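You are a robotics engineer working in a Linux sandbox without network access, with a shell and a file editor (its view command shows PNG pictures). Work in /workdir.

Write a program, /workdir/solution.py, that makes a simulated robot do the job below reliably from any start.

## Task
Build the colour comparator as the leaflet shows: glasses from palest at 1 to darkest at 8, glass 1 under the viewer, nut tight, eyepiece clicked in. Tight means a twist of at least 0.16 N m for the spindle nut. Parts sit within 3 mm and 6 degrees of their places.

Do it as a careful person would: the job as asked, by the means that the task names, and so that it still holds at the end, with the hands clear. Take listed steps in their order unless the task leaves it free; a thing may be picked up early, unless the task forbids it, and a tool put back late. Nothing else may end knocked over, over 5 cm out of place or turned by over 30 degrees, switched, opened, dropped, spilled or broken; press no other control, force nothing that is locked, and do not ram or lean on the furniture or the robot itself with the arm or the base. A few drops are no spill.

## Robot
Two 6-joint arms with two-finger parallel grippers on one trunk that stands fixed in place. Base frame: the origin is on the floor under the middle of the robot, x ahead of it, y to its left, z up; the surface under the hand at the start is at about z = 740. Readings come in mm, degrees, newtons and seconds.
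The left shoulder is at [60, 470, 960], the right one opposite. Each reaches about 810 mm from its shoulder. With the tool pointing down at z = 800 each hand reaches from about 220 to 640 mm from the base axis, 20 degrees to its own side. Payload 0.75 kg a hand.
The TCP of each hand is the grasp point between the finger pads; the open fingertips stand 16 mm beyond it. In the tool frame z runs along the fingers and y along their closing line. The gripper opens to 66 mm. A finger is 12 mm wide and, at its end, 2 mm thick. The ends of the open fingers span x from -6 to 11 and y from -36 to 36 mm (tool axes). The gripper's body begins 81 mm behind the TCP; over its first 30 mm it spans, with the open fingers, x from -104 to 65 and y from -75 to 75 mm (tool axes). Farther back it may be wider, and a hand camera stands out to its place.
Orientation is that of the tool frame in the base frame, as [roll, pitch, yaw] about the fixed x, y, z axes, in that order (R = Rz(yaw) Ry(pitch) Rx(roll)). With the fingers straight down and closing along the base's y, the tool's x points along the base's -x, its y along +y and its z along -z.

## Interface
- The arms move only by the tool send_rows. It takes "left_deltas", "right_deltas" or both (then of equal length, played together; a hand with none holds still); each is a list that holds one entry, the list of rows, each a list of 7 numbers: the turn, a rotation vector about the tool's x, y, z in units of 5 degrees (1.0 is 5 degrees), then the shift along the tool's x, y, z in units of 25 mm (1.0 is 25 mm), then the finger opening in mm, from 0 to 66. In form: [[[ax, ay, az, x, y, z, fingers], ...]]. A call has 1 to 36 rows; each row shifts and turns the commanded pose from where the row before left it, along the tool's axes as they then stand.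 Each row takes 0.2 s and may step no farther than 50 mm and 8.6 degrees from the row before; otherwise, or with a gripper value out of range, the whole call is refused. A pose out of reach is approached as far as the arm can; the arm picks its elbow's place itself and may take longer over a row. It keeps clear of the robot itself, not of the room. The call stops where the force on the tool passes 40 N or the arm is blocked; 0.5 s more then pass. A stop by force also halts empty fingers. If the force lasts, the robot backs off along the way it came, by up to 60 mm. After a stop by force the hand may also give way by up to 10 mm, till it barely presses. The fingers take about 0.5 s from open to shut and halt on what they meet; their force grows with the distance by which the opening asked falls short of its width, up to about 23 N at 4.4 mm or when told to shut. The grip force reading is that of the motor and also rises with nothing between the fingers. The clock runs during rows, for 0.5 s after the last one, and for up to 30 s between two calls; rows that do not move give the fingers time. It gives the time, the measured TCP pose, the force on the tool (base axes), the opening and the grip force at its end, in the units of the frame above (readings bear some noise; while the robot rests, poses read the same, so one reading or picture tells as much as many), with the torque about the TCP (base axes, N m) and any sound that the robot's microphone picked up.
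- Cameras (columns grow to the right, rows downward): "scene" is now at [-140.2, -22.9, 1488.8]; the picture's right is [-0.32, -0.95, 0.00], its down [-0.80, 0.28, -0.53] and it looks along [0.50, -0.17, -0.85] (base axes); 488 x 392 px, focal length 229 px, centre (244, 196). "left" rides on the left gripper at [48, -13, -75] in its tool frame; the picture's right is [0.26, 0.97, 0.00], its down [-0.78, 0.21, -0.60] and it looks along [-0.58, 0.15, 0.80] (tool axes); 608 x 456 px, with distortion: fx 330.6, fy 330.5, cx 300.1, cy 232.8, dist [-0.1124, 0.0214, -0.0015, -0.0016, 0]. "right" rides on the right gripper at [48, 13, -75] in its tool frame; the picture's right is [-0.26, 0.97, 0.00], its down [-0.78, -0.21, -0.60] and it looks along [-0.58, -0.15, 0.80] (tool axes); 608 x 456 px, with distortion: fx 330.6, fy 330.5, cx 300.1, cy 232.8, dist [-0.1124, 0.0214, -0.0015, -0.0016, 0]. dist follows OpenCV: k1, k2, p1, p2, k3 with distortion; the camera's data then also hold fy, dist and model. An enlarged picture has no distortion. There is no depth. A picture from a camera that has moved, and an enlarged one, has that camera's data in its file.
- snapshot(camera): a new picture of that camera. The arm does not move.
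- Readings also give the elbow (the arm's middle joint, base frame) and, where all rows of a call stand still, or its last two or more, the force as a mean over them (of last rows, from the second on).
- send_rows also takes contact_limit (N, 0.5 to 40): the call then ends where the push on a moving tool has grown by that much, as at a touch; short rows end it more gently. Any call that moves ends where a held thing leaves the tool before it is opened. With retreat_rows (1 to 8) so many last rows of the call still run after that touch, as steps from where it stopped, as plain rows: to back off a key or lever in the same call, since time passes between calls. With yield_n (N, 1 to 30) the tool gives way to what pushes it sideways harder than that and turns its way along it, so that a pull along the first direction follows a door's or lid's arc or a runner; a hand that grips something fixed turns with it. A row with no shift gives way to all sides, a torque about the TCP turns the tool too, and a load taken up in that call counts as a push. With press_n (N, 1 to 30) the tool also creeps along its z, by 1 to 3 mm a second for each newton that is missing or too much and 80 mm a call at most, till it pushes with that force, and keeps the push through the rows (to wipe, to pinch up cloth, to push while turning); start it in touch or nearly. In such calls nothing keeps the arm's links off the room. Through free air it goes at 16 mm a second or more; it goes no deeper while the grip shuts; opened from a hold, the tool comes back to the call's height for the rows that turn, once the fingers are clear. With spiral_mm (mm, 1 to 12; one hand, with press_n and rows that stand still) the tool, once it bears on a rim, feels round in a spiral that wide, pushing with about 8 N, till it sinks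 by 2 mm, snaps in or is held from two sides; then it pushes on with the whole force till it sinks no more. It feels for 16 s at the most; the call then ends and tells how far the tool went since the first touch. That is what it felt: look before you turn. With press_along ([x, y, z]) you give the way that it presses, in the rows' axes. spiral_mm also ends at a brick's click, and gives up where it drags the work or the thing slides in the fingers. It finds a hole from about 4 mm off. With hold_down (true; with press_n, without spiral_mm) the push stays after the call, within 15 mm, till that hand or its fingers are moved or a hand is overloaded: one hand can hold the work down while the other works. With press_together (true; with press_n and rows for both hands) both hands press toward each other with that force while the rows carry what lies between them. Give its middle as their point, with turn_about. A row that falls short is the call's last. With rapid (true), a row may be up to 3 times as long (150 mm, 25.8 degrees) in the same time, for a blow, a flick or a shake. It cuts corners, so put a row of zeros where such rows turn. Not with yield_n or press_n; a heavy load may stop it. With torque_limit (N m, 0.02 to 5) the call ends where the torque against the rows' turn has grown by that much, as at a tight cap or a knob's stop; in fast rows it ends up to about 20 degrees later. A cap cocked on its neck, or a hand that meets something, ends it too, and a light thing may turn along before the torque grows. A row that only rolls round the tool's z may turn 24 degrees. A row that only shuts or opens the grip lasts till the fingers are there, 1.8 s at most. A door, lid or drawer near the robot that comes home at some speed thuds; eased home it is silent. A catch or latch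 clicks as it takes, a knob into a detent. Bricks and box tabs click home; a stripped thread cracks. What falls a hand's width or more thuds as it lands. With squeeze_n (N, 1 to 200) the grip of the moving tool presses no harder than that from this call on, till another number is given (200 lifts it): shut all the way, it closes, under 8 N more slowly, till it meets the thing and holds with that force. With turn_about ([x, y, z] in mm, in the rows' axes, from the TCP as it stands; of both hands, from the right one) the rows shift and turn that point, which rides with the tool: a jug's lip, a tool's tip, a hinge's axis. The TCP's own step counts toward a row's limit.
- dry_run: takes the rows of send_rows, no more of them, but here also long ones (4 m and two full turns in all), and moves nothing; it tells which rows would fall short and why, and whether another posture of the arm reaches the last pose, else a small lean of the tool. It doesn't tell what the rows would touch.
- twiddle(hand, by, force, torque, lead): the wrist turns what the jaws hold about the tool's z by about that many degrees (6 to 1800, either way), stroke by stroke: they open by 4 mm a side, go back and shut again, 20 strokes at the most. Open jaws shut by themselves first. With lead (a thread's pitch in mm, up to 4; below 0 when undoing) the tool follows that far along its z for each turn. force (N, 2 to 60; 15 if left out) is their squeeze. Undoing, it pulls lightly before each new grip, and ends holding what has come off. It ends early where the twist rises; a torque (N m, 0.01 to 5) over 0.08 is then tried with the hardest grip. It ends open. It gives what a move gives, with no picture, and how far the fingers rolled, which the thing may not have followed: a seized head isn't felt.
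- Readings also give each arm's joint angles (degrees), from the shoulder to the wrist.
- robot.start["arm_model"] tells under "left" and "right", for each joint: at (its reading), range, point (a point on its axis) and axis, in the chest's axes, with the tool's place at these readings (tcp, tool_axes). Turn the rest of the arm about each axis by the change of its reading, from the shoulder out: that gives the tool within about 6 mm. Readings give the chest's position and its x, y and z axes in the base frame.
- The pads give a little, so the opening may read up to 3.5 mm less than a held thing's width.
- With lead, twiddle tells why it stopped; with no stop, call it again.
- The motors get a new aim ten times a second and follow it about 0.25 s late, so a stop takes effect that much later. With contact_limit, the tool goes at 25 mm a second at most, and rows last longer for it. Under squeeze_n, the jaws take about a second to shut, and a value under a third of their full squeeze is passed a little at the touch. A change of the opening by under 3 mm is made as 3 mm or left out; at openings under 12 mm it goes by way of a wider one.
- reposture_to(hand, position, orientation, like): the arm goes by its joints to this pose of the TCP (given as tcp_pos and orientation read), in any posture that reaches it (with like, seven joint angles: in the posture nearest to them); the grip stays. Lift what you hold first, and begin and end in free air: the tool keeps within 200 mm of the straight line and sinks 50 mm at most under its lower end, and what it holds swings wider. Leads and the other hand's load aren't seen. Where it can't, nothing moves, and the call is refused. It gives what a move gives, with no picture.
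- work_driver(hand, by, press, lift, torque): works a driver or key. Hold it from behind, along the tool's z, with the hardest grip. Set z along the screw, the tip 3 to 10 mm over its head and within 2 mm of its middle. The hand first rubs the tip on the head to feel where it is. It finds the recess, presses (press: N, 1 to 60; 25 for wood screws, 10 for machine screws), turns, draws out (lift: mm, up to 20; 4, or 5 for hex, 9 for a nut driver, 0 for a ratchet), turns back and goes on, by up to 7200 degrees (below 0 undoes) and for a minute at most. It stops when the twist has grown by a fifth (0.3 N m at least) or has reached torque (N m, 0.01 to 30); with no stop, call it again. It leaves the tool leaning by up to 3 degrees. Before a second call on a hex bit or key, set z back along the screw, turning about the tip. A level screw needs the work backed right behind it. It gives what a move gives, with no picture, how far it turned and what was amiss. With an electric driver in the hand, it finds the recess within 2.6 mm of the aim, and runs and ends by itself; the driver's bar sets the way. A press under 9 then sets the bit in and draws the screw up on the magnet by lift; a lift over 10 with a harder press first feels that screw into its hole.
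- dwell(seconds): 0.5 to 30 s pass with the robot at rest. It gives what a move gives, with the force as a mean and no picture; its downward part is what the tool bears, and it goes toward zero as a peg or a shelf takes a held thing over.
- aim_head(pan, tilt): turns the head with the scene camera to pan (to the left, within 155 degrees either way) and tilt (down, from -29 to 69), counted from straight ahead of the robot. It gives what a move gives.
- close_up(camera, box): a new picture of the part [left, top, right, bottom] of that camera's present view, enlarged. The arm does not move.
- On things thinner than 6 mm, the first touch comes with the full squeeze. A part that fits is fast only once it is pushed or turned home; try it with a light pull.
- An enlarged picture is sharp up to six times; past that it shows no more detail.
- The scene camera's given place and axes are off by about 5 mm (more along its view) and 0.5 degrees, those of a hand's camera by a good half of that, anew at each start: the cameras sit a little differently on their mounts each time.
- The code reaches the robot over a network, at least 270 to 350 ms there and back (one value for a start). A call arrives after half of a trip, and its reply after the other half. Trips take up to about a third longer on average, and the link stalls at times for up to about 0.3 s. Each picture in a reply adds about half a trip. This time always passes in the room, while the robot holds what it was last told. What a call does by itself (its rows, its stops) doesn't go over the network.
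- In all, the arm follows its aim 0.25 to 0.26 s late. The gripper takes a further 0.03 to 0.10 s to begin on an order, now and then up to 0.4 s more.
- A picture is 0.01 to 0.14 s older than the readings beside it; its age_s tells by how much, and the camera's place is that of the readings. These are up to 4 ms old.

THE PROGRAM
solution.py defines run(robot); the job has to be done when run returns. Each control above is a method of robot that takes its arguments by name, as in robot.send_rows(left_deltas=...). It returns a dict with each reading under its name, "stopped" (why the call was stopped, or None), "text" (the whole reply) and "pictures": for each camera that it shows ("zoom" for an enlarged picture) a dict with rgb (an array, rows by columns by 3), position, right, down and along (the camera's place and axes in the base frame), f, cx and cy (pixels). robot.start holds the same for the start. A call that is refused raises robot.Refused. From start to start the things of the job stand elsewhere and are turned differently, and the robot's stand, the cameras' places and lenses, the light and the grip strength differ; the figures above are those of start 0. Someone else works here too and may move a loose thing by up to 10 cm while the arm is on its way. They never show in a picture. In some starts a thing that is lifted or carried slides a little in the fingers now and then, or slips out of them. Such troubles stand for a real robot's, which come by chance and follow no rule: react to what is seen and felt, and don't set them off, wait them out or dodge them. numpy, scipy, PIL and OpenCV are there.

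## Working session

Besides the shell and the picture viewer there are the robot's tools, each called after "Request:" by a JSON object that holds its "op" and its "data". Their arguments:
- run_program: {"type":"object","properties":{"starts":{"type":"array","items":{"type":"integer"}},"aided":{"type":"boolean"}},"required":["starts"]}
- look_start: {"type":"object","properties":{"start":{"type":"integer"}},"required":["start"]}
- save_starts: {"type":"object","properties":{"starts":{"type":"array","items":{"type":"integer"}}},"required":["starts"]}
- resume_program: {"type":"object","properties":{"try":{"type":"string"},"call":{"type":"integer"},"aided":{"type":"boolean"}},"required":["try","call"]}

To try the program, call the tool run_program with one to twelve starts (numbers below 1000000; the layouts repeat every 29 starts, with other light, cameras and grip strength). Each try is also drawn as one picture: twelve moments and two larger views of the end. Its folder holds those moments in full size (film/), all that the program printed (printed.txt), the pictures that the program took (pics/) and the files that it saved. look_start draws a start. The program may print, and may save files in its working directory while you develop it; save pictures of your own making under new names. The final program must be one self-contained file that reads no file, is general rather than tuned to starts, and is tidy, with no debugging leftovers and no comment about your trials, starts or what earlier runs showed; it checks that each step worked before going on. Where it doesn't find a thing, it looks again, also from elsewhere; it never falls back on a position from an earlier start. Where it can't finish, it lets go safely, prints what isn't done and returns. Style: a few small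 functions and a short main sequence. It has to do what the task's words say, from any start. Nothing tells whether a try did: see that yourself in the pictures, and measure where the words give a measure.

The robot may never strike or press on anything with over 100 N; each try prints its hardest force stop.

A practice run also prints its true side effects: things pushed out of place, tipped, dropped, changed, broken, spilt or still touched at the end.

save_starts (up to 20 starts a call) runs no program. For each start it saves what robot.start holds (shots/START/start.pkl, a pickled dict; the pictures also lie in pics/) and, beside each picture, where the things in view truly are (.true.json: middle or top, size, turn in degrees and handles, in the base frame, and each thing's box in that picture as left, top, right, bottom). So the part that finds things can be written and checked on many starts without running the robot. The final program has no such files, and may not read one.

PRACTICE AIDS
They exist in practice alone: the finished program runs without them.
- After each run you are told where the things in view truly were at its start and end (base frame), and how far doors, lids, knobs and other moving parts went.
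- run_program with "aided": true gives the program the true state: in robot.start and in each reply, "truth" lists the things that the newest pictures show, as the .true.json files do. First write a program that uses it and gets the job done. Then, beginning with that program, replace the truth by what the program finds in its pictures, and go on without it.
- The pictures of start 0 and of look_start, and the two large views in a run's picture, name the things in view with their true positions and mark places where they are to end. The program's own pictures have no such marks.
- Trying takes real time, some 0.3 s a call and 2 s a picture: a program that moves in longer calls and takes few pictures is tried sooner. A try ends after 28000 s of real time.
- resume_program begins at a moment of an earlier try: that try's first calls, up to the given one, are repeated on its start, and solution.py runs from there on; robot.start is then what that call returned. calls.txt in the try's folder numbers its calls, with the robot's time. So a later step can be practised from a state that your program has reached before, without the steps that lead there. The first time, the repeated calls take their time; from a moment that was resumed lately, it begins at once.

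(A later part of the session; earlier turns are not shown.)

```bash
cd /workdir && cat src/30_view.py src/40_eye.py; cat show.sh; cat calls2.py; cat res.py; ls
```

```text
# ---------------------------------------------------------------- fitting shapes to pictures

FOUND = 0.52  # the share of a part's outline that has to lie on edges


def camera_pose(picture):
    axes = np.array([picture["right"], picture["down"], picture["along"]]).T
    return pose(Rotation.from_matrix(axes).as_matrix(), picture["position"])


class View:
    """An undistorted picture, the pose of its camera and the bodies that may hide things in it."""

    def __init__(self, picture, camera, screens=()):
        self.rgb, self.f = picture["rgb"], picture["f"]
        self.centre = np.array([picture["cx"], picture["cy"]]) - 0.5
        self.size = np.array(self.rgb.shape[1::-1])
        self.camera, self.screens = camera, list(screens)
        self.tone = cv2.GaussianBlur(np.sqrt(self.rgb.astype(np.float32) + 4), (0, 0), 0.8)
        self.fields = {}

    def pixels(self, points):
        local = apply(inverse(self.camera), points)
        return self.f * local[..., :2] / np.maximum(local[..., 2:], 1) + self.centre

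    def on_plane(self, pixels, z):
        rays = np.c_[(np.atleast_2d(pixels) - self.centre) / self.f, np.ones(len(np.atleast_2d(pixels)))]
        rays, eye = rays @ self.camera[:3, :3].T, self.camera[:3, 3]
        return eye + rays * (z - eye[2]) / rays[:, 2:]

    def scale(self, T):
        """Pixels to the millimetre at that place."""
        return self.f / max(20, apply(inverse(self.camera), T[:3, 3])[2])

    def shows(self, points):
        pixels = self.pixels(points)
        seen = np.all((pixels > 3) & (pixels < self.size - 4), axis=1)
        for solid, T in self.screens:
            back = inverse(T)
            if seen.any():
                seen[seen] = ~solid.hides(apply(back, points[seen]), apply(back, self.camera[:3, 3]), 0.7)
        return seen

    def outline(self, shape, T):
        """The part's edge points that should show: their places, pixels and normals in the picture."""
        points, ways = shape.outline(apply(inverse(T), self.camera[:3, 3]))
        points, ways = apply(T, points), ways @ T[:3, :3].T
        seen = self.shows(points)
        points, ways = points[seen], ways[seen]
        pixels = self.pixels(points)
        along = unit(self.pixels(points + 0.01 * ways) - pixels)
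        return points, pixels, along[:, ::-1] * [1, -1]

    def field(self, shrink):
        """Each pixel's edge direction as a doubled angle, of length 1 at any clear edge."""
        if shrink not in self.fields:
            small = cv2.resize(self.tone, None, fx=1 / shrink, fy=1 / shrink, interpolation=cv2.INTER_AREA)
            dx, dy = (cv2.Sobel(small, -1, i, 1 - i) / 8 for i in (1, 0))
            xx, yy, xy = (cv2.GaussianBlur((a * b).sum(2), (0, 0), 0.8) for a, b in ((dx, dx), (dy, dy), (dx, dy)))
            self.fields[shrink] = np.dstack([xx - yy, 2 * xy]) / (xx + yy + 0.06)[..., None]
        return self.fields[shrink]

    def search(self, shape, starts, reach, step, keep=3):
        """The scores and poses, shifted level by up to reach from one of the starts, whose outlines match best."""
        line = np.arange(-(reach // step), reach // step + 1) * step
        shifts = np.array([(x, y, 0) for x in line for y in line if np.hypot(x, y) <= reach + 1e-6])
        shrink = max(1, round(step * self.scale(starts[0]) / 1.5))
        field, found = self.field(shrink), []
        for T in starts:
            points, _, normals = self.outline(shape, T)
            if len(points) < 12:
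                continue
            some = np.linspace(0, len(points) - 1, min(len(points), 130)).astype(int)
            doubled = np.c_[normals[some, 0] ** 2 - normals[some, 1] ** 2, 2 * normals[some].prod(1)]
            spots = ((self.pixels(points[some] + shifts[:, None]) + 0.5) / shrink - 0.5).astype(np.float32)
            scores = np.einsum("knc,nc->k", cv2.remap(field, spots, None, cv2.INTER_LINEAR), doubled) / len(some)
            for _ in range(keep):
                best = scores.argmax()
                found.append((scores[best], at(*shifts[best]) @ T))
                scores[norm(shifts - shifts[best], axis=1) < 2.1 * step] = -1
        return sorted(found, key=lambda item: -item[0])[:keep]

    def sharpness(self, shape, T, step):
        """How well the picture's edges, taken to about that many millimetres, run along the outline."""
        return sum(score for score, _ in self.search(shape, [T], 0, step, 1))

    def edges(self, pixels, normals, reach):
        """How far along each normal the likeliest edge lies, and whether there is one."""
        steps = np.arange(-reach - 2, reach + 2.01, 0.5)
        spots = pixels[:, None] + steps[:, None] * normals[:, None]
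        aside = normals[:, None, ::-1] * [1, -1]
        profile = sum(cv2.remap(self.tone, (spots + k * aside).astype(np.float32), None, cv2.INTER_CUBIC,
                                borderMode=cv2.BORDER_REPLICATE) for k in (-1.5, 0, 1.5)) / 3
        slope = norm(profile[:, 2:] - profile[:, :-2], axis=2)
        before, here, after = slope[:, :-2], slope[:, 1:-1], slope[:, 2:]
        steps = steps[2:-2]
        peaks = (here >= before) & (here > after) & (here > 0.09) & (here > 0.12 * here.max(1, keepdims=True))
        worth = peaks * np.sqrt(here) * np.exp(-0.5 * (steps / (0.6 * reach)) ** 2)
        best = np.arange(len(pixels)), worth.argmax(1)
        bend = np.minimum(before[best] - 2 * here[best] + after[best], -1e-6)
        return steps[best[1]] + 0.25 * (before[best] - after[best]) / bend, worth.max(1) > 0

    def refine(self, shape, T, expected, spread, reach):
        """Pulls the outline onto the picture's edges; spread is the covariance about the expected pose.

        Gives the pose, the share of the outline that lies on edges, and the picture's information matrix."""
        stiffness, scale = np.linalg.inv(spread), self.scale(T)
        finest = max(1.5, 0.3 * scale)
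        share, information = 0, np.zeros((6, 6))
        for span in np.geomspace(max(reach * scale, finest), finest, 5).tolist() + [finest]:
            points, pixels, normals = self.outline(shape, T)
            if len(points) < 12:
                return T, 0, np.zeros((6, 6))
            offsets, found = self.edges(pixels, normals, span)
            pull = np.stack([np.sum((self.pixels(points + 0.01 * axis) - pixels) * normals, 1) * 100
                             for axis in np.eye(3)], 1)
            J = np.c_[pull, np.radians(np.cross(points - T[:3, 3], pull))]
            step, drift = np.zeros(6), gap(expected, T)
            for _ in range(5):
                weights = found / (1 + ((offsets - J @ step) / (0.3 * span)) ** 2) / (0.5 * span + 0.5) ** 2
                information = (J.T * weights) @ J
                step = np.linalg.solve(information + stiffness, (J.T * weights) @ offsets + stiffness @ drift)
            T, share = nudged(T, step), np.mean(found & (np.abs(offsets - J @ step) < 0.55 * finest))
        return T, share, information

    def fit(self, shape, expected, spread):
        """Searches round the expected pose, as far as the spread allows; gives what refine() gives for the best match."""
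        deviation = np.sqrt(np.diag(spread))
        reach = 1.5 + 3 * deviation[:2].max()
        step = np.clip(reach / 7, 0.8, 3)
        blur = deviation[2:] * np.r_[0.5, np.radians(norm(shape.points, axis=1).mean()) * np.array([0.7, 0.7, 1.5])]
        draws = np.random.default_rng(0).multivariate_normal(np.zeros(6), spread, min(80, int(np.prod(1 + 2 * blur / step))))
        starts = [expected] + [nudged(expected, draw * [0, 0, 1, 1, 1, 1]) for draw in draws[1:]]
        matches = [T for _, T in self.search(shape, starts, reach, step, 3 + len(starts) // 12)]
        tries = [self.refine(shape, T, expected, spread, 1.5 * step) for T in [expected, *matches]]

        def merit(found):
            change = gap(found[0], expected)
            return found[1] - 0.01 * change @ np.linalg.solve(spread, change)

        T, share, information = max(tries, key=merit)
        return T, min(share, 1.4 * self.sharpness(shape, T, 0.8)), information

    def whiteness(self, points):
        return np.median(cv2.remap(self.rgb, self.pixels(points)[None].astype(np.float32), None, 0).min(2)) / 255



# ---------------------------------------------------------------- the hands' cameras

def variances(*deviations):
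    return np.diag(np.square(np.hstack(deviations), dtype=float))


class Eye:
    """A hand's camera, with a Kalman filter over the joints' errors, the camera's mount and the part last seen."""

    def __init__(self, robot, arm):
        self.robot, self.arm = robot, arm
        self.lens = robot.start["pictures"][arm.side]
        self.mount = self.given_mount = inverse(arm.hand) @ camera_pose(self.lens)
        self.restart()

    def restart(self):
        """Forgets all; of the joints' errors it is only known that they shift the fingertips little."""
        arm = self.arm
        arm.offsets, self.mount, self.target, self.joints = np.zeros(6), self.given_mount, None, arm.joints
        usual = backward(arm.shoulder, pose(DOWN, [400, 0.4 * arm.shoulder[1], 880]))
        shift = slopes(lambda q: forward(arm.shoulder, q), usual)[:3] / 5
        self.spread = variances(np.ones(6), [3.5] * 3, [0.35] * 3, np.ones(6))
        self.spread[:6, :6] = np.linalg.inv(np.linalg.inv(variances(1.5, 1.5, 1.5, 3, 2, 3.5)) + shift.T @ shift)

    def box_round(self, points):
        """The part of the picture that holds these points."""
        local = apply(inverse(self.arm.hand @ self.mount), points)
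        rays = np.clip(local[:, :2] / np.maximum(local[:, 2:], 10), -1.2, 1.2)
        rays *= 1 + self.lens["dist"][0] * np.sum(rays ** 2, axis=1, keepdims=True)
        size = np.array(self.lens["rgb"].shape[1::-1])
        pixels = np.clip(self.lens["f"] * rays + [self.lens["cx"], self.lens["cy"]], 0, size)
        half = size / 2 * np.clip(((np.ptp(pixels, axis=0) + 50) / size).max(), 0.2, 1)
        middle = np.clip((pixels.min(0) + pixels.max(0)) / 2, half, size - half)
        return np.r_[middle - half, middle + half].round().astype(int).tolist()

    def view(self, points):
        """A close-up of these points."""
        arm = self.arm
        picture = self.robot.close_up(camera=arm.side, box=self.box_round(points))["pictures"]["zoom"]
        arm.joints = backward(arm.shoulder, camera_pose(picture) @ inverse(self.given_mount))
        return View(picture, arm.hand @ self.mount)

    def find_fingertips(self):
        """Learns from the open fingers how the camera sits on the hand."""
        shape = fingertip_shape(self.arm.width)
        view = self.view(apply(self.arm.hand, 1.4 * shape.points))
        view.camera = self.mount
        T, share, information = view.fit(shape, np.eye(4), self.spread[6:12, 6:12])
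        if share > 0.75:
            self.mount = inverse(T) @ self.mount
            self.spread[6:12, 6:12] = np.linalg.inv(np.linalg.inv(self.spread[6:12, 6:12]) + information)
            self.spread[6:9, 6:9] += variances([0.3] * 3)
        return share > 0.75

    def attend(self, part, doubt):
        """Takes the part as the filter's target, whose pose is known with the covariance doubt."""
        self.target = part
        self.spread[12:], self.spread[:, 12:] = 0, 0
        self.spread[12:, 12:] = doubt

    def observe(self, view):
        """Fits the target in the view and, if enough of its outline is found, corrects the filter."""
        arm, part = self.arm, self.target
        self.spread[:6, :6] += variances(np.abs(arm.joints - self.joints) * [0.002, 0.005, 0.005, 0.003, 0.003, 0.001])
        self.joints = arm.joints

        def seeming(change):
            camera = forward(arm.shoulder, arm.joints + arm.offsets + change[:6]) @ nudged(np.eye(4), change[6:12])
            return view.camera @ inverse(camera @ self.mount) @ nudged(part.pose, change[12:])

        H = slopes(seeming, np.zeros(18))
        ray = (part.pose - view.camera)[:3, 3] * (0.002 + 0.1 / part.span)
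        spread = H @ self.spread @ H.T + variances([0.2] * 3, [0.1 + 10 / part.span] * 3)
        spread[:3, :3] += np.outer(ray, ray)
        T, share, information = view.fit(part.shape, part.pose, spread)
        if share < FOUND:
            return False
        gain = self.spread @ H.T @ np.linalg.inv(spread)
        change = gain @ gap(T, part.pose)
        self.spread -= gain @ (spread - np.linalg.inv(np.linalg.inv(spread) + information)) @ gain.T
        arm.offsets = arm.offsets + change[:6]
        self.mount = nudged(np.eye(4), change[6:12]) @ self.mount
        part.pose = nudged(part.pose, change[12:])
        view.camera = arm.hand @ self.mount
        return True
#!/bin/sh
# brief log of a run
grep -v "^     lower\|^       \|^   find\|^  fit\|^CHECK" runs/$1/out.txt | cut -c1-170
"""calls2.py run first last: the hand's readings call by call"""
import sys; sys.path.insert(0,'/workdir')
from vis import *
C=pickle.load(open(f'runs/{sys.argv[1]}/calls.pkl','rb'))
for d in C:
    if int(sys.argv[2])<=d['n']<=int(sys.argv[3]):
        r=d['reply']; a=d['args']
        if d['name']!='send_rows': print(d['n'],d['name'],a.get('camera')); continue
        side='right' if 'right_deltas' in a else 'left'; T=readpose(r,side); rows=a[side+'_deltas'][0]
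        print(d['n'],side[0],'%2d'%len(rows),'open %.0f'%rows[-1][6],T[:3,3].round(1),np.array(r[side+'_joint angles'])[[0,1,3,4,5,6]].round(1),'w',r[side+'_width'],'F',r[side+'_contact_force'],'Mz',r[side+'_moment'][2],(r['stopped'] or '')[:60],r.get('heard') or '',{k:v for k,v in a.items() if 'deltas' not in k} or '')
"""res.py run checkpoint [call]: solution.py = resume of that run"""
import sys
run,after=sys.argv[1:3]
tail=f"dev2.resume_later(robot,'/workdir/runs/{run}/state_{after}.pkl','{after}',{sys.argv[3]})" if sys.argv[3:] else f"dev2.resume(robot,'/workdir/runs/{run}/state_{after}.pkl','{after}')"
open('/workdir/solution.py','w').write(f'''import sys; sys.path.insert(0,'/workdir')
import dev2
dev2.LIMIT.update(seconds=1800,calls=700)
@dev2.dev
def run(robot):
    dev2.hook(robot,6); {tail}
''')
__pycache__
an_c.py
an_j.py
an_j2.py
an_j3.py
an_k.py
an_l.py
an_s.py
build.py
calls.py
calls2.py
dev.py
dev2.py
devmount.py
dims.py
g_base.py
g_finger.py
g_parts.py
geo.py
mock.py
montage.py
out.txt
pics
plantest.py
res.py
runs
shots
show.sh
simarm.py
solution.py
src
start0
sv.py
svtest.py
tmp
vis.py
```

```bash
cd /workdir && grep -n "STEP\|pressed\|rolled\|TROUBLE" runs/040_start38/out.txt | head -60; awk '/STEP mount_nut|STEP.*nut/{f=1} f{print; n++} n>70{exit}' runs/040_start38/out.txt | cut -c1-190
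```

```text
1:STEP get_bearings clock 0.0 call 0 real 0 cpu 0
32:STEP place_base clock 89.1 call 49 real 112 cpu 9
552:STEP mount_filter clock 291.2 call 195 real 390 cpu 51
575:STEP mount_wheel clock 341.7 call 223 real 447 cpu 52
604:STEP turn_wheel clock 396.5 call 259 real 525 cpu 56
621:STEP mount_white clock 433.5 call 280 real 573 cpu 60
645:STEP mount_cream clock 476.8 call 307 real 629 cpu 61
669:STEP mount_yellow clock 519.6 call 335 real 687 cpu 63
706:STEP mount_gold clock 599.4 call 386 real 777 cpu 67
743:STEP mount_orange clock 675.8 call 437 real 854 cpu 71
769:STEP mount_red clock 721.4 call 466 real 909 cpu 73
797:STEP mount_brown clock 768.1 call 498 real 967 cpu 75
822:STEP mount_black clock 810.2 call 527 real 1018 cpu 76
848:STEP turn_wheel clock 859.8 call 559 real 1098 cpu 77
865:STEP mount_cover clock 890.9 call 579 real 1140 cpu 80
892:STEP mount_nut clock 947.1 call 613 real 1212 cpu 82
909:  pressed [453.83 -71.43 850.02] [-9.2 -9.4 12.5]
910:  rolled [447.04 -63.44 845.59] [-8.4 -2.9  5.7] 0.08
919:TROUBLE the nut does not sit right
968:TROUBLE neither hand can bring the nut
1013:TROUBLE neither hand can bring the nut
1075:TROUBLE neither hand can bring the nut
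1120:TROUBLE neither hand can bring the nut
1179:TROUBLE neither hand can bring the nut
1226:TROUBLE neither hand can bring the nut
1272:TROUBLE neither hand can bring the nut
1274:STEP withdraw clock 1680.3 call 1010 real 2128 cpu 125
1275:STEP withdraw clock 1680.3 call 1010 real 2128 cpu 125
STEP mount_nut clock 947.1 call 613 real 1212 cpu 82
  glance [('shield', 0.027)]
  route nut right (0, 0) cost 1.5 + 1.7 None
  fit098 nut      share 0.60 n 98 inn [0.6 0.2 3.3 0.  0.2 0. ] sd [5.  5.  1.5 1.  1.  3. ] 0.0s
  fit099 nut      share 0.87 n 92 inn [ 0.5  0.1 -0.4 -0.2 -0.  -0. ] sd [5.  5.  1.5 1.  1.  3. ] 0.0s
  fit100 nut      share 0.84 n 92 inn [ 0.5  0.2 -0.3 -0.1  0.  -0. ] sd [4.2 4.4 1.8 0.9 0.9 3.1] 0.0s
     lower 27.5 [-0.47 -0.2   0.36  0.06 -0.02 -0.05] [1.9 2.2 3.1]
     lower 17.5 [-0.24 -0.44  0.86 -0.09 -0.07  0.03] [-1.4 -3.4  3.7]
     lower 8 [ 0.    0.01  0.67 -0.06 -0.22  0.  ] [ 0.4 -1.8  3.7]
     lower 3 [-0.08 -0.4  -0.22 -0.19 -0.05 -0.  ] [-2.5 -4.5  3.8]
     lower 0.3 [-0.95  1.49  1.59  0.21 -0.15 -0.11] [-0.7  0.   4.1]
  fit101 nut      share 0.89 n 80 inn [ 1.2  0.1 -0.2  0.   0.1 -0.2] sd [1.  0.9 1.  1.1 1.2 1.5] 0.1s
  fit102 base     share 1.00 n 91 inn [-0.7  0.2  0.2 -0.  -0.   0. ] sd [4.3 4.3 1.9 0.4 0.4 3. ] 0.3s
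     lower 12 [ 0.25  0.35 -0.61  0.6   0.11 -0.28] [15.5 16.1 -1.8]
     lower 8 [ 1.35  1.04  3.08  0.8  -0.25  0.01] [15.1 16.4 -0.8]
     lower 5 [0.35 0.84 1.1  0.75 0.1  0.11] [2.1 2.6 3.8]
     lower 2.5 [-0.56 -1.36 -2.02 -0.02  0.49 -0.19] [-14.5 -13.8  -1.2]
  pressed [453.83 -71.43 850.02] [-9.2 -9.4 12.5]
  rolled [447.04 -63.44 845.59] [-8.4 -2.9  5.7] 0.08
  fit103 base     share 1.00 n 32 inn [ 1.  -0.2  0.3  0.  -0.  -0. ] sd [4.2 4.2 1.3 0.4 0.4 3. ] 0.2s
  fit104 nut      share 0.02 n 76 inn [-0.3  0.5  0.8 -0.9  0.7  0. ] sd [1.5 1.5 3.  2.5 2.5 3. ] 0.2s
  fit105 base     share 0.82 n 329 inn [-0.1  0.4 -0.1  0.  -0.1 -0. ] sd [5.1 5.1 4.8 0.5 0.5 3. ] 0.5s
  fit106 nut      share 0.14 n 94 inn [ 0.  -2.2 -8.8  1.2 -1.   0. ] sd [1.5 1.5 3.  2.5 2.5 3. ] 0.3s
  fit107 base     share 0.62 n 344 inn [-0.3  0.3 -0.3  0.  -0.   0.1] sd [4.5 4.3 1.9 0.4 0.4 3. ] 0.4s
  fit108 nut      share -0.11 n 94 inn [-0.2 -0.1  1.   1.3 -1.6 -0. ] sd [1.5 1.5 3.  2.5 2.5 3. ] 0.3s
  fit109 base     share 0.71 n 349 inn [ 0.6 -0.1 -0.4  0.2 -0.1 -0.1] sd [4.4 4.4 1.6 0.4 0.4 3. ] 0.4s
  fit110 nut      share -0.08 n 94 inn [ 0.1 -0.4 -0.5  0.  -0.3  0. ] sd [1.5 1.5 3.  2.5 2.5 3. ] 0.3s
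TROUBLE the nut does not sit right
       viewer 0.90 0.82 0.75 [ 347.78 -229.82  739.98] 0 -171
       viewer 0.78 0.55 0.75 [ 347.89 -229.83  739.99] 0 9
       viewer 0.89 0.82 0.75 [ 347.78 -229.82  739.98] 0 -171
       viewer 0.78 0.55 0.75 [ 347.9  -229.83  739.99] 0 9
       viewer 0.61 0.57 0.66 [ 360.92 -227.77  739.99] 0 9
       viewer 0.54 0.30 0.66 [ 361.13 -227.73  740.  ] 0 -171
   find viewer 740 0.84
       cell 0.70 0.77 0.57 [ 373.85 -305.86  740.01] 0 0
       cell 0.72 0.77 0.57 [ 373.87 -305.86  740.01] 0 0
       cell 0.44 0.52 0.58 [ 352.86 -295.72  756.29] 88 -29
       cell 0.42 0.41 0.58 [ 421.35 -334.63  756.29] 88 150
       cell 0.48 0.52 0.58 [ 352.95 -295.61  756.29] 88 -29
       cell 0.39 0.35 0.58 [ 416.79 -333.07  756.29] 88 149
   find cell 740 0.71
       shield 0.87 0.87 0.71 [359.17  22.07 740.  ] 0 0
       shield 0.88 0.87 0.71 [359.18  22.08 740.  ] 0 0
       shield 0.34 0.18 0.46 [ 448.46 -198.39  740.  ] 0 0
   find shield 740 0.84
       eyepiece 0.48 0.36 0.75 [ 475.86 -204.36  740.  ] 0 0
       eyepiece 0.47 0.30 0.75 [ 471.53 -203.27  740.  ] 0 0
       eyepiece 0.38 0.32 0.15 [ 471.58 -204.73  740.  ] 0 0
       eyepiece 0.73 0.66 0.75 [ 457.3  -214.58  753.85] 88 7
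       eyepiece 0.49 0.29 0.75 [ 497.44 -210.69  753.84] 88 177
       eyepiece 0.75 0.65 0.75 [ 457.3  -214.68  753.85] 88 7
       eyepiece 0.50 0.24 0.75 [ 497.03 -207.69  753.84] 88 -164
       eyepiece 0.46 0.47 0.15 [ 500.02 -205.55  753.85] 88 -168
       eyepiece 0.75 0.65 0.15 [ 457.33 -214.68  753.85] 88 7
       eyepiece 0.47 0.20 0.75 [ 473.74 -207.95  781.  ] 180 -180
       eyepiece 0.43 0.25 0.75 [ 480.23 -206.97  781.  ] 180 180
       eyepiece 0.45 0.25 0.16 [ 480.28 -206.89  781.  ] 180 180
   find eyepiece 740 0.71
   find nut 740 0
   find nut 805.8765287135687 0
   find nut 787.88158959949 0
   find nut 774.1327181072353 0
   find nut 740 0
   find nut 740 0
   find nut 740 0
   find nut 740 0
   find nut 740 0
   find nut 740 0
   find nut 740 0
   find nut 740 0
```

```bash
cd /workdir && python calls2.py 040_start38 613 660 | cut -c1-200; ls runs/040_start38 | head -50; ls runs/040_start38/film
```

```text
613 close_up right
614 r 20 open 66 [ 325.3 -521.7 1000.2] [-11.1 -15.5 118.1   0.1  77.4 -12.6] w 65.8 F [1.6, 1.4, -6.4] Mz -0.06   
615 snapshot scene
616 r 17 open 39 [327.9 -76.5 849.2] [56.6 32.2 84.1 -2.1 64.5 -4.5] w 38.6 F [-6.9, -12.5, 0.1] Mz -0.05   
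617 r  4 open 39 [326.2 -70.4 797.8] [56.8 37.3 86.  -1.4 56.7 -4.6] w 38.6 F [1.7, 1.3, 4.5] Mz 0.04   
618 close_up right
619 r  1 open 39 [324.1 -72.2 789.7] [56.8 37.8 86.9 -1.2 55.3 -4.6] w 38.6 F [1.9, 2.2, 3.1] Mz 0.01   
620 r  1 open 39 [324.3 -72.4 780.2] [56.9 38.9 87.  -1.3 54.2 -4.7] w 38.6 F [-1.4, -3.4, 3.7] Mz -0.1   
621 r  1 open 39 [324.5 -71.9 770.5] [56.9 40.1 87.  -1.5 53.  -4.5] w 38.6 F [0.4, -1.8, 3.7] Mz 0.0   
622 r  1 open 39 [324.4 -72.3 764.6] [56.9 40.8 87.  -1.5 52.4 -4.4] w 38.6 F [-2.5, -4.5, 3.8] Mz -0.01   
623 r  1 open 39 [323.5 -70.4 763.7] [57.  40.9 87.  -1.2 51.9 -4.4] w 38.6 F [-0.7, 0.0, 4.1] Mz 0.0   
624 r  1 open 0 [323.7 -69.7 763. ] [57.  41.  87.  -1.1 51.7 -4.6] w 26.9 F [0.2, 1.3, 7.1] Mz -0.04   
625 r  8 open 0 [323.6 -71.2 868.4] [56.9 30.4 83.3 -0.9 66.3 -5. ] w 26.9 F [-0.5, 0.0, -7.0] Mz 0.01   
626 r  8 open 0 [456.4 -71.2 875.7] [45.5 48.4 49.1 -0.9 82.2  2.9] w 26.9 F [-16.2, -15.8, -1.4] Mz 0.08   
627 close_up right
628 close_up right
629 r  2 open 0 [456.1 -70.9 863.8] [45.5 48.4 51.3 -0.7 79.5  3. ] w 26.9 F [15.5, 16.1, -1.8] Mz 0.02   
630 r  1 open 0 [457.2 -70.2 863.5] [45.5 48.4 51.5 -0.8 79.   2.6] w 26.9 F [15.1, 16.4, -0.8] Mz -0.03   
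631 r  2 open 0 [456.2 -70.4 858.5] [45.5 48.7 51.9 -0.6 78.6  2.6] w 26.9 F [2.1, 2.6, 3.8] Mz -0.01   
632 r  1 open 0 [455.3 -72.6 852.9] [45.5 49.3 51.9 -0.9 78.8  2.9] w 26.9 F [-14.5, -13.8, -1.2] Mz 0.03   
633 r  3 open 0 [455.2 -72.8 850.6] [45.4 49.4 52.  -0.8 78.7  2.9] w 26.9 F [-9.2, -9.4, 12.5] Mz 0.0   
634 r 11 open 0 [455.3 -73.  849.4] [45.4 49.5 52.2 -0.8 78.5  2.8] w 26.9 F [-4.7, -3.3, 11.1] Mz 0.03   
635 r 17 open 0 [448.4 -64.8 846.1] [ 46.2  50.   51.9   0.1  78.2 134.6] w 26.4 F [-8.4, -2.9, 5.7] Mz 0.08   {'torque_limit': 0.2}
636 r  2 open 0 [448.  -64.3 846. ] [ 46.2  50.   51.9   0.2  78.2 134.6] w 26.4 F [3.4, 5.1, 1.6] Mz 0.02   
637 r  1 open 38 [447.6 -64.7 846.1] [ 46.2  50.   51.9   0.2  78.3 134.6] w 38.4 F [-7.8, -7.5, -1.6] Mz 0.01   
638 r  5 open 38 [445.1 -67.7 869.7] [ 46.1  48.5  50.1   0.4  82.5 134.6] w 38.4 F [1.3, 1.1, -5.6] Mz 0.03   
639 close_up right
640 r  2 open 66 [446.7 -67.7 885.5] [ 46.   48.4  47.2   0.4  85.6 134.7] w 66.0 F [11.6, 10.9, -2.6] Mz 0.05   
641 r 21 open 66 [ 353.2 -174.3  932.7] [ 45.5  -1.6 125.   -1.2  21.5  -1.4] w 66.0 F [7.1, 8.8, -1.0] Mz 0.0   
642 close_up right
643 r 11 open 66 [ 382.  -164.1  964.9] [ 34.4   6.1 106.1  27.6  49.4   7.3] w 66.0 F [-10.1, -5.7, -2.5] Mz -0.09   
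644 close_up right
645 r 19 open 66 [ 366.8 -143.3  964. ] [ 56.5   7.1 105.4 -29.7  49.9  -9.9] w 66.0 F [7.4, 10.3, -0.4] Mz -0.12   
646 close_up right
647 r 18 open 66 [ 328.1 -520.7  997.8] [-10.8 -14.9 117.9   0.1  77.  -12.8] w 66.0 F [-8.4, 3.5, -5.3] Mz 0.0   
648 snapshot scene
649 snapshot scene
650 close_up scene
651 close_up scene
652 close_up scene
653 close_up scene
654 close_up scene
655 close_up scene
656 close_up scene
657 close_up scene
658 r 15 open 66 [ 381.7 -169.1  873.1] [ 34.2  14.8 113.4  34.9  36.8  -4.2] w 66.0 F [-7.6, -6.5, 1.4] Mz 0.19   
659 close_up right
660 r  5 open 66 [ 454.  -181.4  873.1] [ 28.1  21.6 102.9  33.7  38.4  -0.6] w 66.0 F [-10.5, -4.6, 0.3] Mz -0.09   
calls.pkl
calls.txt
film
film.png
fit001.jpg
fit001.pkl
fit002.jpg
fit002.pkl
fit003.jpg
fit003.pkl
fit004.jpg
fit004.pkl
fit005.jpg
fit005.pkl
fit006.jpg
fit006.pkl
fit007.jpg
fit007.pkl
fit008.jpg
fit008.pkl
fit009.jpg
fit009.pkl
fit010.jpg
fit010.pkl
fit011.jpg
fit011.pkl
fit012.jpg
fit012.pkl
fit013.jpg
fit013.pkl
fit014.jpg
fit014.pkl
fit015.jpg
fit015.pkl
fit016.jpg
fit016.pkl
fit017.jpg
fit017.pkl
fit018.jpg
fit018.pkl
fit019.jpg
fit019.pkl
fit020.jpg
fit020.pkl
fit021.jpg
fit021.pkl
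fit022.jpg
fit022.pkl
fit023.jpg
fit023.pkl
00_0s.png
01_97s.png
02_217s.png
03_436s.png
04_606s.png
05_817s.png
06_1071s.png
07_1172s.png
08_1310s.png
09_1388s.png
10_1540s.png
11_1688s.png
```

```bash
cd /workdir && cat dev2.py; cat build.py; sed -n 1,60p src/50_plan.py
```

```text
"""dev harness: call counting, checkpoints, logging"""
import sys; sys.path.insert(0,'/workdir')
from vis import *
import json,time
LIMIT=dict(seconds=600,calls=400)
class Watchdog(BaseException): pass
class Rec:
    def __init__(s,robot,n=0):
        s._r=robot; s.start=robot.start; s.Refused=robot.Refused; s.n=n; s.calls=[]; s.last=robot.start; s.t0=time.time()
    def __getattr__(s,n):
        if n.startswith('__'): raise AttributeError(n)
        def f(**k):
            if time.time()-s.t0>LIMIT['seconds'] or len(s.calls)>LIMIT['calls']: raise Watchdog('out of time')
            r=getattr(s._r,n)(**k); s.n+=1
            s.calls.append(dict(n=s.n,name=n,args=k,reply={a:b for a,b in r.items() if a!='pictures'}))
            if 'clock' in r: s.last=r
            if r.get('heard'): log('   [%d] HEARD'%s.n,r['heard'])
            if r.get('stopped'): log('   [%d] %s STOPPED: %s'%(s.n,n,r['stopped']))
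            return r
        return f
class _P(pickle.Pickler):
    def persistent_id(s,o): return 'robot' if isinstance(o,Rec) else None
def save_state(rec,obj,name):
    with open(f'state_{name}.pkl','wb') as f: _P(f).dump((rec.n,obj))
    pickle.dump(rec.calls,open('calls.pkl','wb'))
    log('CHECKPOINT',name,'call',rec.n)
def load_state(rec,path):
    class U(pickle.Unpickler):
        def persistent_load(s,p): return rec
    rec.n,obj=U(open(path,'rb')).load(); return obj
def truth_parts(start,parts):
    for f in glob.glob(f'/workdir/shots/{start}/pics/*.true.json'):
        for t in json.load(open(f))['things']:
            n=short(t['name'])
            if n: parts[n].pose=true_pose(t,parts[n])
def tr(reply,*names):
    for t in reply.get('truth',[]):
        if short(t['name']) in names: log('   truth',short(t['name']),t['centre'],'yaw',t['yaw'],'tilt',t['tilt'],t['foot_top_z'])
def dev(f):
    def run(robot):
        rec=Rec(robot); trace_fits(log=log)
        try: f(rec)
        except BaseException:
            import traceback; log(traceback.format_exc()); print('EXCEPTION',traceback.format_exc()[-300:])
        pickle.dump(rec.calls,open('calls.pkl','wb'))
    return run
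def from_old(robot,path):
    """a Job from a state pickled with the first classes"""
    W=load_state(robot,path); job=Job(robot); old=W['right'].parts
    for w in job.workers:
        o=W[w.arm.side]
        for k in ('opening','offsets','aim','way','joints','width'): setattr(w.arm,k,getattr(o.arm,k))
        for k in ('mount','given_mount','spread','joints','lens'): setattr(w.eye,k,getattr(o.eye,k))
    for n,p in job.parts.items(): p.pose=old[n].__dict__['pose']
    return job
def hook(robot,max_setbacks=4):
    """logs each step, saves a checkpoint after it, and stops after too many setbacks"""
    import vis
    attempt=Job.attempt
    def traced(self,step,*a):
        name=step.__name__+''.join('_'+str(getattr(x,'name',x)) for x in a)
        log('STEP',name,'clock',robot.last.get('clock'),'call',robot.n,'real %.0f cpu %.0f'%(time.time()-robot.t0,time.process_time()))
        def once(*b):
            if self.setbacks>max_setbacks and step.__name__!='withdraw': raise Watchdog('too many setbacks')
            return step(*b)
        ok=attempt(self,once,*a)
        tr(robot.last,*[x.name for x in a if isinstance(x,Part)],*{'turn_wheel':['wheel','base'],'tighten':['nut','wheel'],'click':['eyepiece'],'place_base':['base']}.get(step.__name__,[]))
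        if step.__name__=='get_bearings': log('  offsets',[w.arm.offsets for w in self.workers],'head',gap(self.head_error@self.base.pose,self.base.pose),self.base.pose[:3,3],yaw_of(self.base.pose))
        if step.__name__!='withdraw':
            g=self.glance; save_state(robot,self,name)
        return ok
    Job.attempt=traced
def resume(robot,path,after):
    """goes on with the steps that follow the step named after"""
    import vis
    job=load_state(robot,path); renew(job); skip=[True]; traced=Job.attempt; init=Job.__init__
    def attempt(self,step,*a):
        name=step.__name__+''.join('_'+str(getattr(x,'name',x)) for x in a)
        if skip[0]:
            skip[0]=name!=after; return True
        return traced(self,step,*a)
    Job.attempt=attempt; job.setbacks=0
    Job.__new__=lambda cls,*a: job; Job.__init__=lambda self,robot: None
    vis.run(robot)
def renew(job):
    """brings a pickled job up to the present classes"""
    K=Kit(); K.table=getattr(job.parts,'table',None)
    for n,p in job.parts.items():
        for k,v in K[n].__dict__.items():
            if k not in('anchor','mounted','place','tries','floor') and not(k=='seat' and p.mounted) or k not in p.__dict__: setattr(p,k,v)
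        K[n]=p
    job.parts=K; job.stale=True
    for w in job.workers: w.parts=K
def overviews(run):
    """the mosaics that a run took, by call number"""
    from PIL import Image
    C=pickle.load(open(f'/workdir/runs/{run}/calls.pkl','rb')); out={}
    def pic(n,cam):
        F=sorted((f for f in glob.glob(f'/workdir/runs/{run}/pics/*.png') if '/000_' not in f),key=lambda f:int(os.path.basename(f).split('_')[0]))
        N=[c['n'] for c in C if c['name'] in('snapshot','close_up')]; f=F[N.index(n)+len(F)-len(N)]
        return dict(json.load(open(f[:-3]+'json')),rgb=np.array(Image.open(f).convert('RGB')))
    for k,c in enumerate(C):
        if c['name']=='snapshot' and C[k+1:] and C[k+1]['name']=='close_up' and C[k+1]['args']['camera']=='scene':
            tiles=list(itertools.takewhile(lambda d:d['name']=='close_up' and d['args']['camera']=='scene',C[k+1:]))
            out[c['n']]=lambda c=c,tiles=tiles: mosaic(pic(c['n'],'scene'),[pic(t['n'],'zoom') for t in tiles])
    return out
def offline_state(path):
    r=Rec.__new__(Rec); job=load_state(r,path); renew(job); return job
def resume_later(robot,path,after,n):
    """as resume, but the robot has gone on since the checkpoint"""
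    global load_state
    plain=load_state
    def load_state(robot,path):
        job=plain(robot,path); robot.n=n
        for w in job.workers:
            w.arm.read(robot.start); w.arm.aim=w.arm.joints; w.arm.way=np.zeros(6); w.arm.opening=max(w.arm.width,40)
        return job
    resume(robot,path,after)
"""build.py [dev]: joins src/*.py into solution.py; dev adds the logging harness"""
import glob,re,sys
text='\n\n\n'.join(open(f).read().strip('\n') for f in sorted(glob.glob('/workdir/src/*.py')))+'\n'
text=''.join(l for l in text.splitlines(True) if not re.match(r'\s*log\(',l))
if sys.argv[1:]==['dev']:
    text+='''

import os, sys
if os.path.exists('/workdir/dev2.py'):
    sys.path.insert(0, '/workdir')
    import dev2, vis
    dev2.LIMIT.update(seconds=4200, calls=1500)
    @dev2.dev
    def run(robot):
        dev2.hook(robot, 9); vis.run(robot)
'''
compile(text,'solution.py','exec'); open('/workdir/solution.py','w').write(text); print(len(text.splitlines()),'lines')


# ---------------------------------------------------------------- room to move

def surface(corners, spacing):
    """Points over the sides and ends of a body whose corners come in the order of itertools.product."""
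    box = np.array(corners, float).reshape(2, 2, 2, 3)
    counts = [2 + int(norm(np.diff(box, axis=axis), axis=-1).max() / spacing) for axis in range(3)]
    shares = np.array(list(itertools.product(*(np.linspace(0, 1, count) for count in counts))))
    shares = shares[np.any((shares == 0) | (shares == 1), axis=1)]
    u, v, w = (np.c_[1 - share, share] for share in shares.T)
    return np.einsum("ni,nj,nk,ijkc->nc", u, v, w, box)


@functools.cache
def hand_points(opening):
    """Points on the fingers, the gripper's body, its cameras and the wrist, in the tool frame."""
    fingers = [surface(solid.corners, 7) for solid in finger_solids(opening)]
    boxes = [((-25, 30), (-23 - opening / 2, 23 + opening / 2), (-81, -60)), ((-22, 22), (-75, 75), (-115, -81)),
             ((38, 65), (-25, 25), (-97, -72)), ((-104, -40), (-22, 22), (-150, -103)), ((-45, 45), (-45, 45), (-245, -115))]
    return np.vstack(fingers + [surface(list(itertools.product(*box)), 12) for box in boxes])


class Relief:
    """How high bodies stand over each spot of the table, when they are widened by a margin."""

    def __init__(self, bodies, margin, least=0):
        self.tops = np.full((700, 1400), TABLE, np.float32)
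        for corners in sorted((apply(T, solid.corners) for solid, T in bodies), key=lambda body: body[:, 2].max()):
            cv2.fillConvexPoly(self.tops, cv2.convexHull(np.stack(self.cells(corners)[::-1], 1)), corners[:, 2].max())
        self.tops = cv2.dilate(self.tops, cv2.getStructuringElement(cv2.MORPH_ELLIPSE, (2 * margin + 1,) * 2)).clip(TABLE + least)

    def cells(self, points):
        return tuple(np.clip(points[:, :2].round() + [-150, 700], 0, np.array(self.tops.shape) - 1).astype(np.int32).T)

    def clearance(self, points):
        return (points[:, 2] - self.tops[self.cells(points)]).min()


Grasp = collections.namedtuple("Grasp", "worker lean flip")
LEANS = (0, 12, -12, 24, -24, 36, -36, 48, -48, 60, -60, 90, -90, 138, -138)
SEATING_LEANS = {"nut": (0, 0), "cover": (-12, 24), "cell": (-24, 24), "shield": (-24, 24), "eyepiece": (-24, 24)}
RELAY = 4  # the cost of putting a part down on the way


def grasp_of(part, lean, flip=0):
    """The hand's pose in the part's frame, leaning about the fingers' closing line; what is turned is held on the wrist's axis."""
    rise = 3 * np.cos(np.radians(lean)) + 5 * abs(np.sin(np.radians(lean)))
    aside = 0 if part.name in ("wheel", "nut") else 2.8
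    return at(z=part.grip + rise, yaw=flip) @ pose(turn_by([0, -lean, 0]) @ DOWN) @ at(-aside, 0, -13)


def grasps_of(part, workers, seating=False):
    """The ways to hold the part, or only those in which it can be put on its seat."""
    low, high = SEATING_LEANS.get(part.name, (-48, 24)) if seating else (-180, 180)
    leans = [lean for lean in LEANS if low <= lean <= high]
    return [Grasp(*choice) for choice in itertools.product(workers, leans, (0, 180) if part.name == "viewer" else (0,))]


def headroom(part):
```

```bash
cd /workdir && for d in runs/038_* runs/039_* runs/040_*; do echo -n "$(basename $d) "; grep -B3 -A1 "  pressed" $d/out.txt | grep "lower\|pressed\|rolled" | tail -3 | awk '{printf "%s |", $0}' | sed 's/  */ /g' | cut -c1-200; echo; done
```

```text
038_start16  lower 0.5 [-0.35 0.18 -0.73 -0.26 -0.1 -0.09] [-5.1 8.7 0.9] | pressed [364.98 8.02 848.27] [-1.5 3.8 14.1] | rolled [363.28 9.14 845.61] [ 3.3 -4.9 16.9] 0.07 |

038_start17  lower 0.5 [ 0.54 -0.28 -0.4 -0.14 -0.13 -0.11] [-10.5 -11.9 -0.3] | pressed [421.73 -85. 848.6 ] [ 6.8 8.8 15.1] | rolled [421.85 -83.91 847.89] [14.4 17.6 12.8] 0.04 |

038_start18 
038_start19  lower 0.5 [-0.52 0.56 0.03 -0.19 0.06 -0.13] [-1.6 -0.2 3.8] | pressed [ 495.58 -204.67 847.06] [-6.7 -5.3 7.8] | rolled [ 496.49 -202.68 845.76] [-0.1 -1.1 6.4] 0.02 |

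038_start20  lower 0.5 [ 0.24 -0.16 -1.24 -0.05 0.44 0. ] [-15.2 12.7 0.5] | pressed [485.07 109.45 847.85] [-3.7 4. 9.7] | rolled [483.56 109.94 847.28] [-5.2 4.1 12.2] 0.08 |

038_start21  lower 0.5 [ 0.29 0.22 -0.14 0.04 0.09 0.02] [-7.4 -9.8 1.1] | pressed [437.16 -47.18 849.43] [ 9.4 10. 16.2] | rolled [435.52 -51.13 847.98] [ 4.1 4.6 17. ] 0.08 |

038_start22 
038_start23  lower 0.5 [-0.17 -0.89 -2.96 -0.63 -0.16 0.07] [-12.5 -15. -0.4] | pressed [410.43 -31.1 847.8 ] [-2.3 -1.3 12. ] | rolled [410.69 -28.79 843. ] [ 9.7 12.3 11.7] 0.09 |

038_start24  lower 0.5 [-0.03 0.59 1.06 0.62 -0.32 -0.02] [-5.8 -5.3 2.9] | pressed [427.36 -70.84 845.52] [-2.6 -2. 10.1] | rolled [427.83 -69.11 844.52] [-6.2 -6.1 4.9] 0.07 |

038_start25 
038_start26  lower 0.5 [ 0.31 -0.5 -0.39 0.06 0.06 -0.13] [-5.6 2.5 1.4] | pressed [484. 199.17 848.34] [ 9.2 -6.2 16.2] | rolled [482.7 199.48 847.75] [10.9 -7.6 15.6] 0.11 |

038_start27  lower 2.5 [-0.67 -0.09 -2.63 0.18 0.41 0.13] [-18.5 -11.4 0.1] | pressed [ 522.22 -164.3 847.74] [10. 5.8 12.6] | rolled [ 523.82 -160.79 846.41] [10. 7.5 8.5] 0.13 |

039_start18  lower 0.5 [ 1.18 0.21 1.03 0.28 -0.31 0.14] [0.4 0.2 2.1] | pressed [404.92 -34.69 846.72] [ 0.6 1.7 11.5] | rolled [405.57 -32.5 846.12] [11.4 14.6 16.1] -0.01 |

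039_start22  lower 0.5 [-0.23 -1.01 -0.82 -0.39 -0.16 0.22] [-9.7 -8.1 0.9] | pressed [ 459.86 -114.37 846.97] [-0.8 1.2 11.6] | rolled [ 458.36 -118.42 845.47] [-10.6 -9.5 11.1] 0.07 |

039_start25  lower 0.5 [ 0.73 -0.58 0.02 -0.02 -0.21 -0.12] [-4. -4.3 1.2] | pressed [405.47 -39.95 849.03] [-3.7 -3.9 9.5] | rolled [405.67 -39.35 848.54] [ 8.3 8.8 13.8] 0.12 |

039_start28  lower 2.5 [-0.84 -1.51 -2.74 -0.09 0.78 0.08] [-11.8 -13.6 -0.5] | pressed [435.37 -29.71 847.04] [-5. -5.9 11. ] | rolled [436.16 -29.72 846.64] [ 9.7 10.2 12.7] 0.05 |

039_start29  lower 0.5 [ 0.01 0.06 2.5 0.25 0.21 -0.01] [-7. -5.8 1.7] | pressed [ 475.33 -109.06 848.71] [12.8 9.2 15.6] | rolled [ 475.23 -109.19 847.76] [-6.3 -4.9 9.2] 0.04 |

039_start30  lower 0.5 [-0.04 -0.05 1.31 -0.05 0.35 -0.12] [-5.9 -7.7 1.2] | pressed [391.48 -33.99 850.15] [10.7 11.7 14.7] | rolled [391.38 -33.29 849.87] [ 2.2 1.6 10.2] 0.05 |

039_start32  lower 0.5 [-0.11 0.14 -0.97 0.01 0.1 -0.03] [-6.2 -9.2 -0.1] | pressed [374.32 -7.81 847.79] [-4.6 -6.9 10.9] | rolled [374.51 -5.61 845.06] [10.5 17.9 13.7] 0.11 |

039_start34  lower 0.5 [-0.49 -0.14 -1.45 -0.16 0.49 0.21] [-13.8 -11.3 -0.6] | pressed [ 461.68 -108.55 848.05] [ 3.7 3.2 14.2] | rolled [ 462.13 -107.91 846.44] [ 1.9 2.4 10.3] 0.09 |

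039_start37  lower 0.5 [-0.04 -0.23 -0.98 0.49 0.18 -0.01] [-16.8 -9.4 -1. ] | pressed [ 538.27 -198.1 848.12] [-1.3 -0.1 12.2] | rolled [ 540.07 -195. 847.33] [6.6 3.7 6.2] 0.11 |

039_start39  lower 0.5 [-0.51 1.07 0.31 -0. -0.41 0.02] [-4. -6.4 0.9] | pressed [419.83 -54.76 847.98] [ 6.2 6.2 14.3] | rolled [419.28 -56.32 844.12] [-3.3 -6.6 11.9] 0.07 |

039_start41  lower 2.5 [ 1.31 0.89 -2.84 -0.06 0.19 0.05] [-17.4 -17.9 -2.4] | pressed [480.32 -68.69 845.94] [-11.2 -11.2 12. ] | rolled [479.01 -69.41 839.41] [-4.8 -3.6 9.6] 0.05 |

039_start43  lower 0.5 [ 1.07 1.03 2.06 0.97 -0.29 0.15] [3.4 2.3 3.3] | pressed [ 513.77 -126.31 848.96] [-11.8 -7.5 10.7] | rolled [ 513.3 -129.82 847.4 ] [-2. -2. 16.4] 0.05 |

040_start31  lower 0.5 [-0.97 -0.62 -2.25 -0.5 0.54 -0.1 ] [-17.1 -15. -1.6] | pressed [484.24 -92.31 848.5 ] [12.3 10.8 18.1] | rolled [484.86 -90.61 847.81] [10.5 10.1 15.4] 0.05 |

040_start33  lower 0.5 [-0.37 -0.12 -1.58 -0.02 0.22 -0.14] [-13.1 -14.1 -0.8] | pressed [447.45 -62.19 848.92] [12.3 11.8 17.8] | rolled [446.33 -64.78 848.12] [-5.3 -3.7 11.7] 0.04 |

040_start35  lower 0.5 [-1.03 -0.31 -2.06 0.59 0.94 -0.15] [-16. -15.6 -0.1] | pressed [440.26 -67.78 847.89] [10.2 13.5 15.5] | rolled [440.75 -64.48 844.47] [10.4 13.5 9.2] 0.12 |

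040_start36  lower 0.5 [ 0.46 -0.36 0.15 -0.03 -0.57 -0.37] [-6.3 -9.1 1. ] | pressed [417.17 -50.62 848.84] [10.4 10.7 15.3] | rolled [417.68 -48.13 848.16] [5.8 5.7 7.5] 0.07 |

040_start38  lower 2.5 [-0.56 -1.36 -2.02 -0.02 0.49 -0.19] [-14.5 -13.8 -1.2] | pressed [453.83 -71.43 850.02] [-9.2 -9.4 12.5] | rolled [447.04 -63.44 845.59] [-8.4 -2.9 5.7] 0.08 |

040_start40  lower 0.5 [-0.41 0.15 -0.74 0.34 -0.11 -0.19] [-9.5 7.6 0.6] | pressed [479.87 79.8 848.4 ] [-4.5 3.3 11.5] | rolled [480.37 79.3 848.2 ] [-11. 8.8 9.7] 0.05 |

040_start42  lower 2.5 [ 0.51 -0.86 -2.03 -0.3 0.37 -0.17] [ -9.3 -12.4 -1. ] | pressed [365.39 -59.18 849.13] [-5.9 -5.8 11.6] | rolled [365. -60.78 848.27] [ 2.2 3.4 18.1] 0.1 |

040_start44  lower 0.5 [-0.53 -0.25 -0.34 0.15 0.17 0.09] [-1.6 3. 1.3] | pressed [429.12 136.65 849.85] [ 1.5 -0.3 13.5] | rolled [426.09 137.6 848.22] [-4.3 4.3 15.7] 0.06 |

040_start45  lower 0.5 [-0.29 -0.5 1.42 -0.45 0.64 0.09] [-3.4 5.3 2.6] | pressed [364.39 -16.39 847.86] [ 9.9 -14.5 16.9] | rolled [365.39 -16.99 845.57] [ 2.5 -3.7 7.2] 0.06 |

040_start46  lower 0.5 [ 0.55 -0.22 0.98 0.01 -0.34 -0.23] [1.1 0. 3.4] | pressed [451.54 -73.06 846.04] [ 4. 3.5 11.7] | rolled [450.91 -74.53 845.08] [-1. -1.7 10.8] 0.02 |

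040_start48  lower 0.5 [-0. 0.01 0.64 0.1 0.31 0.09] [-9.2 -5.3 1.2] | pressed [ 495.86 -204.49 847.9 ] [ 1.4 1.4 10.5] | rolled [ 495.86 -204.67 847.11] [-1.5 -2.7 8.3] 0.01 |

040_start49  lower 0.5 [-0.6 -0.4 -0.71 -0.18 -0.22 -0.01] [ -8. -11.2 0.7] | pressed [374.03 -36. 849. ] [ 7.8 10.2 17.2] | rolled [374.45 -34.18 847.55] [6. 8.3 9.8] 0.11 |
```

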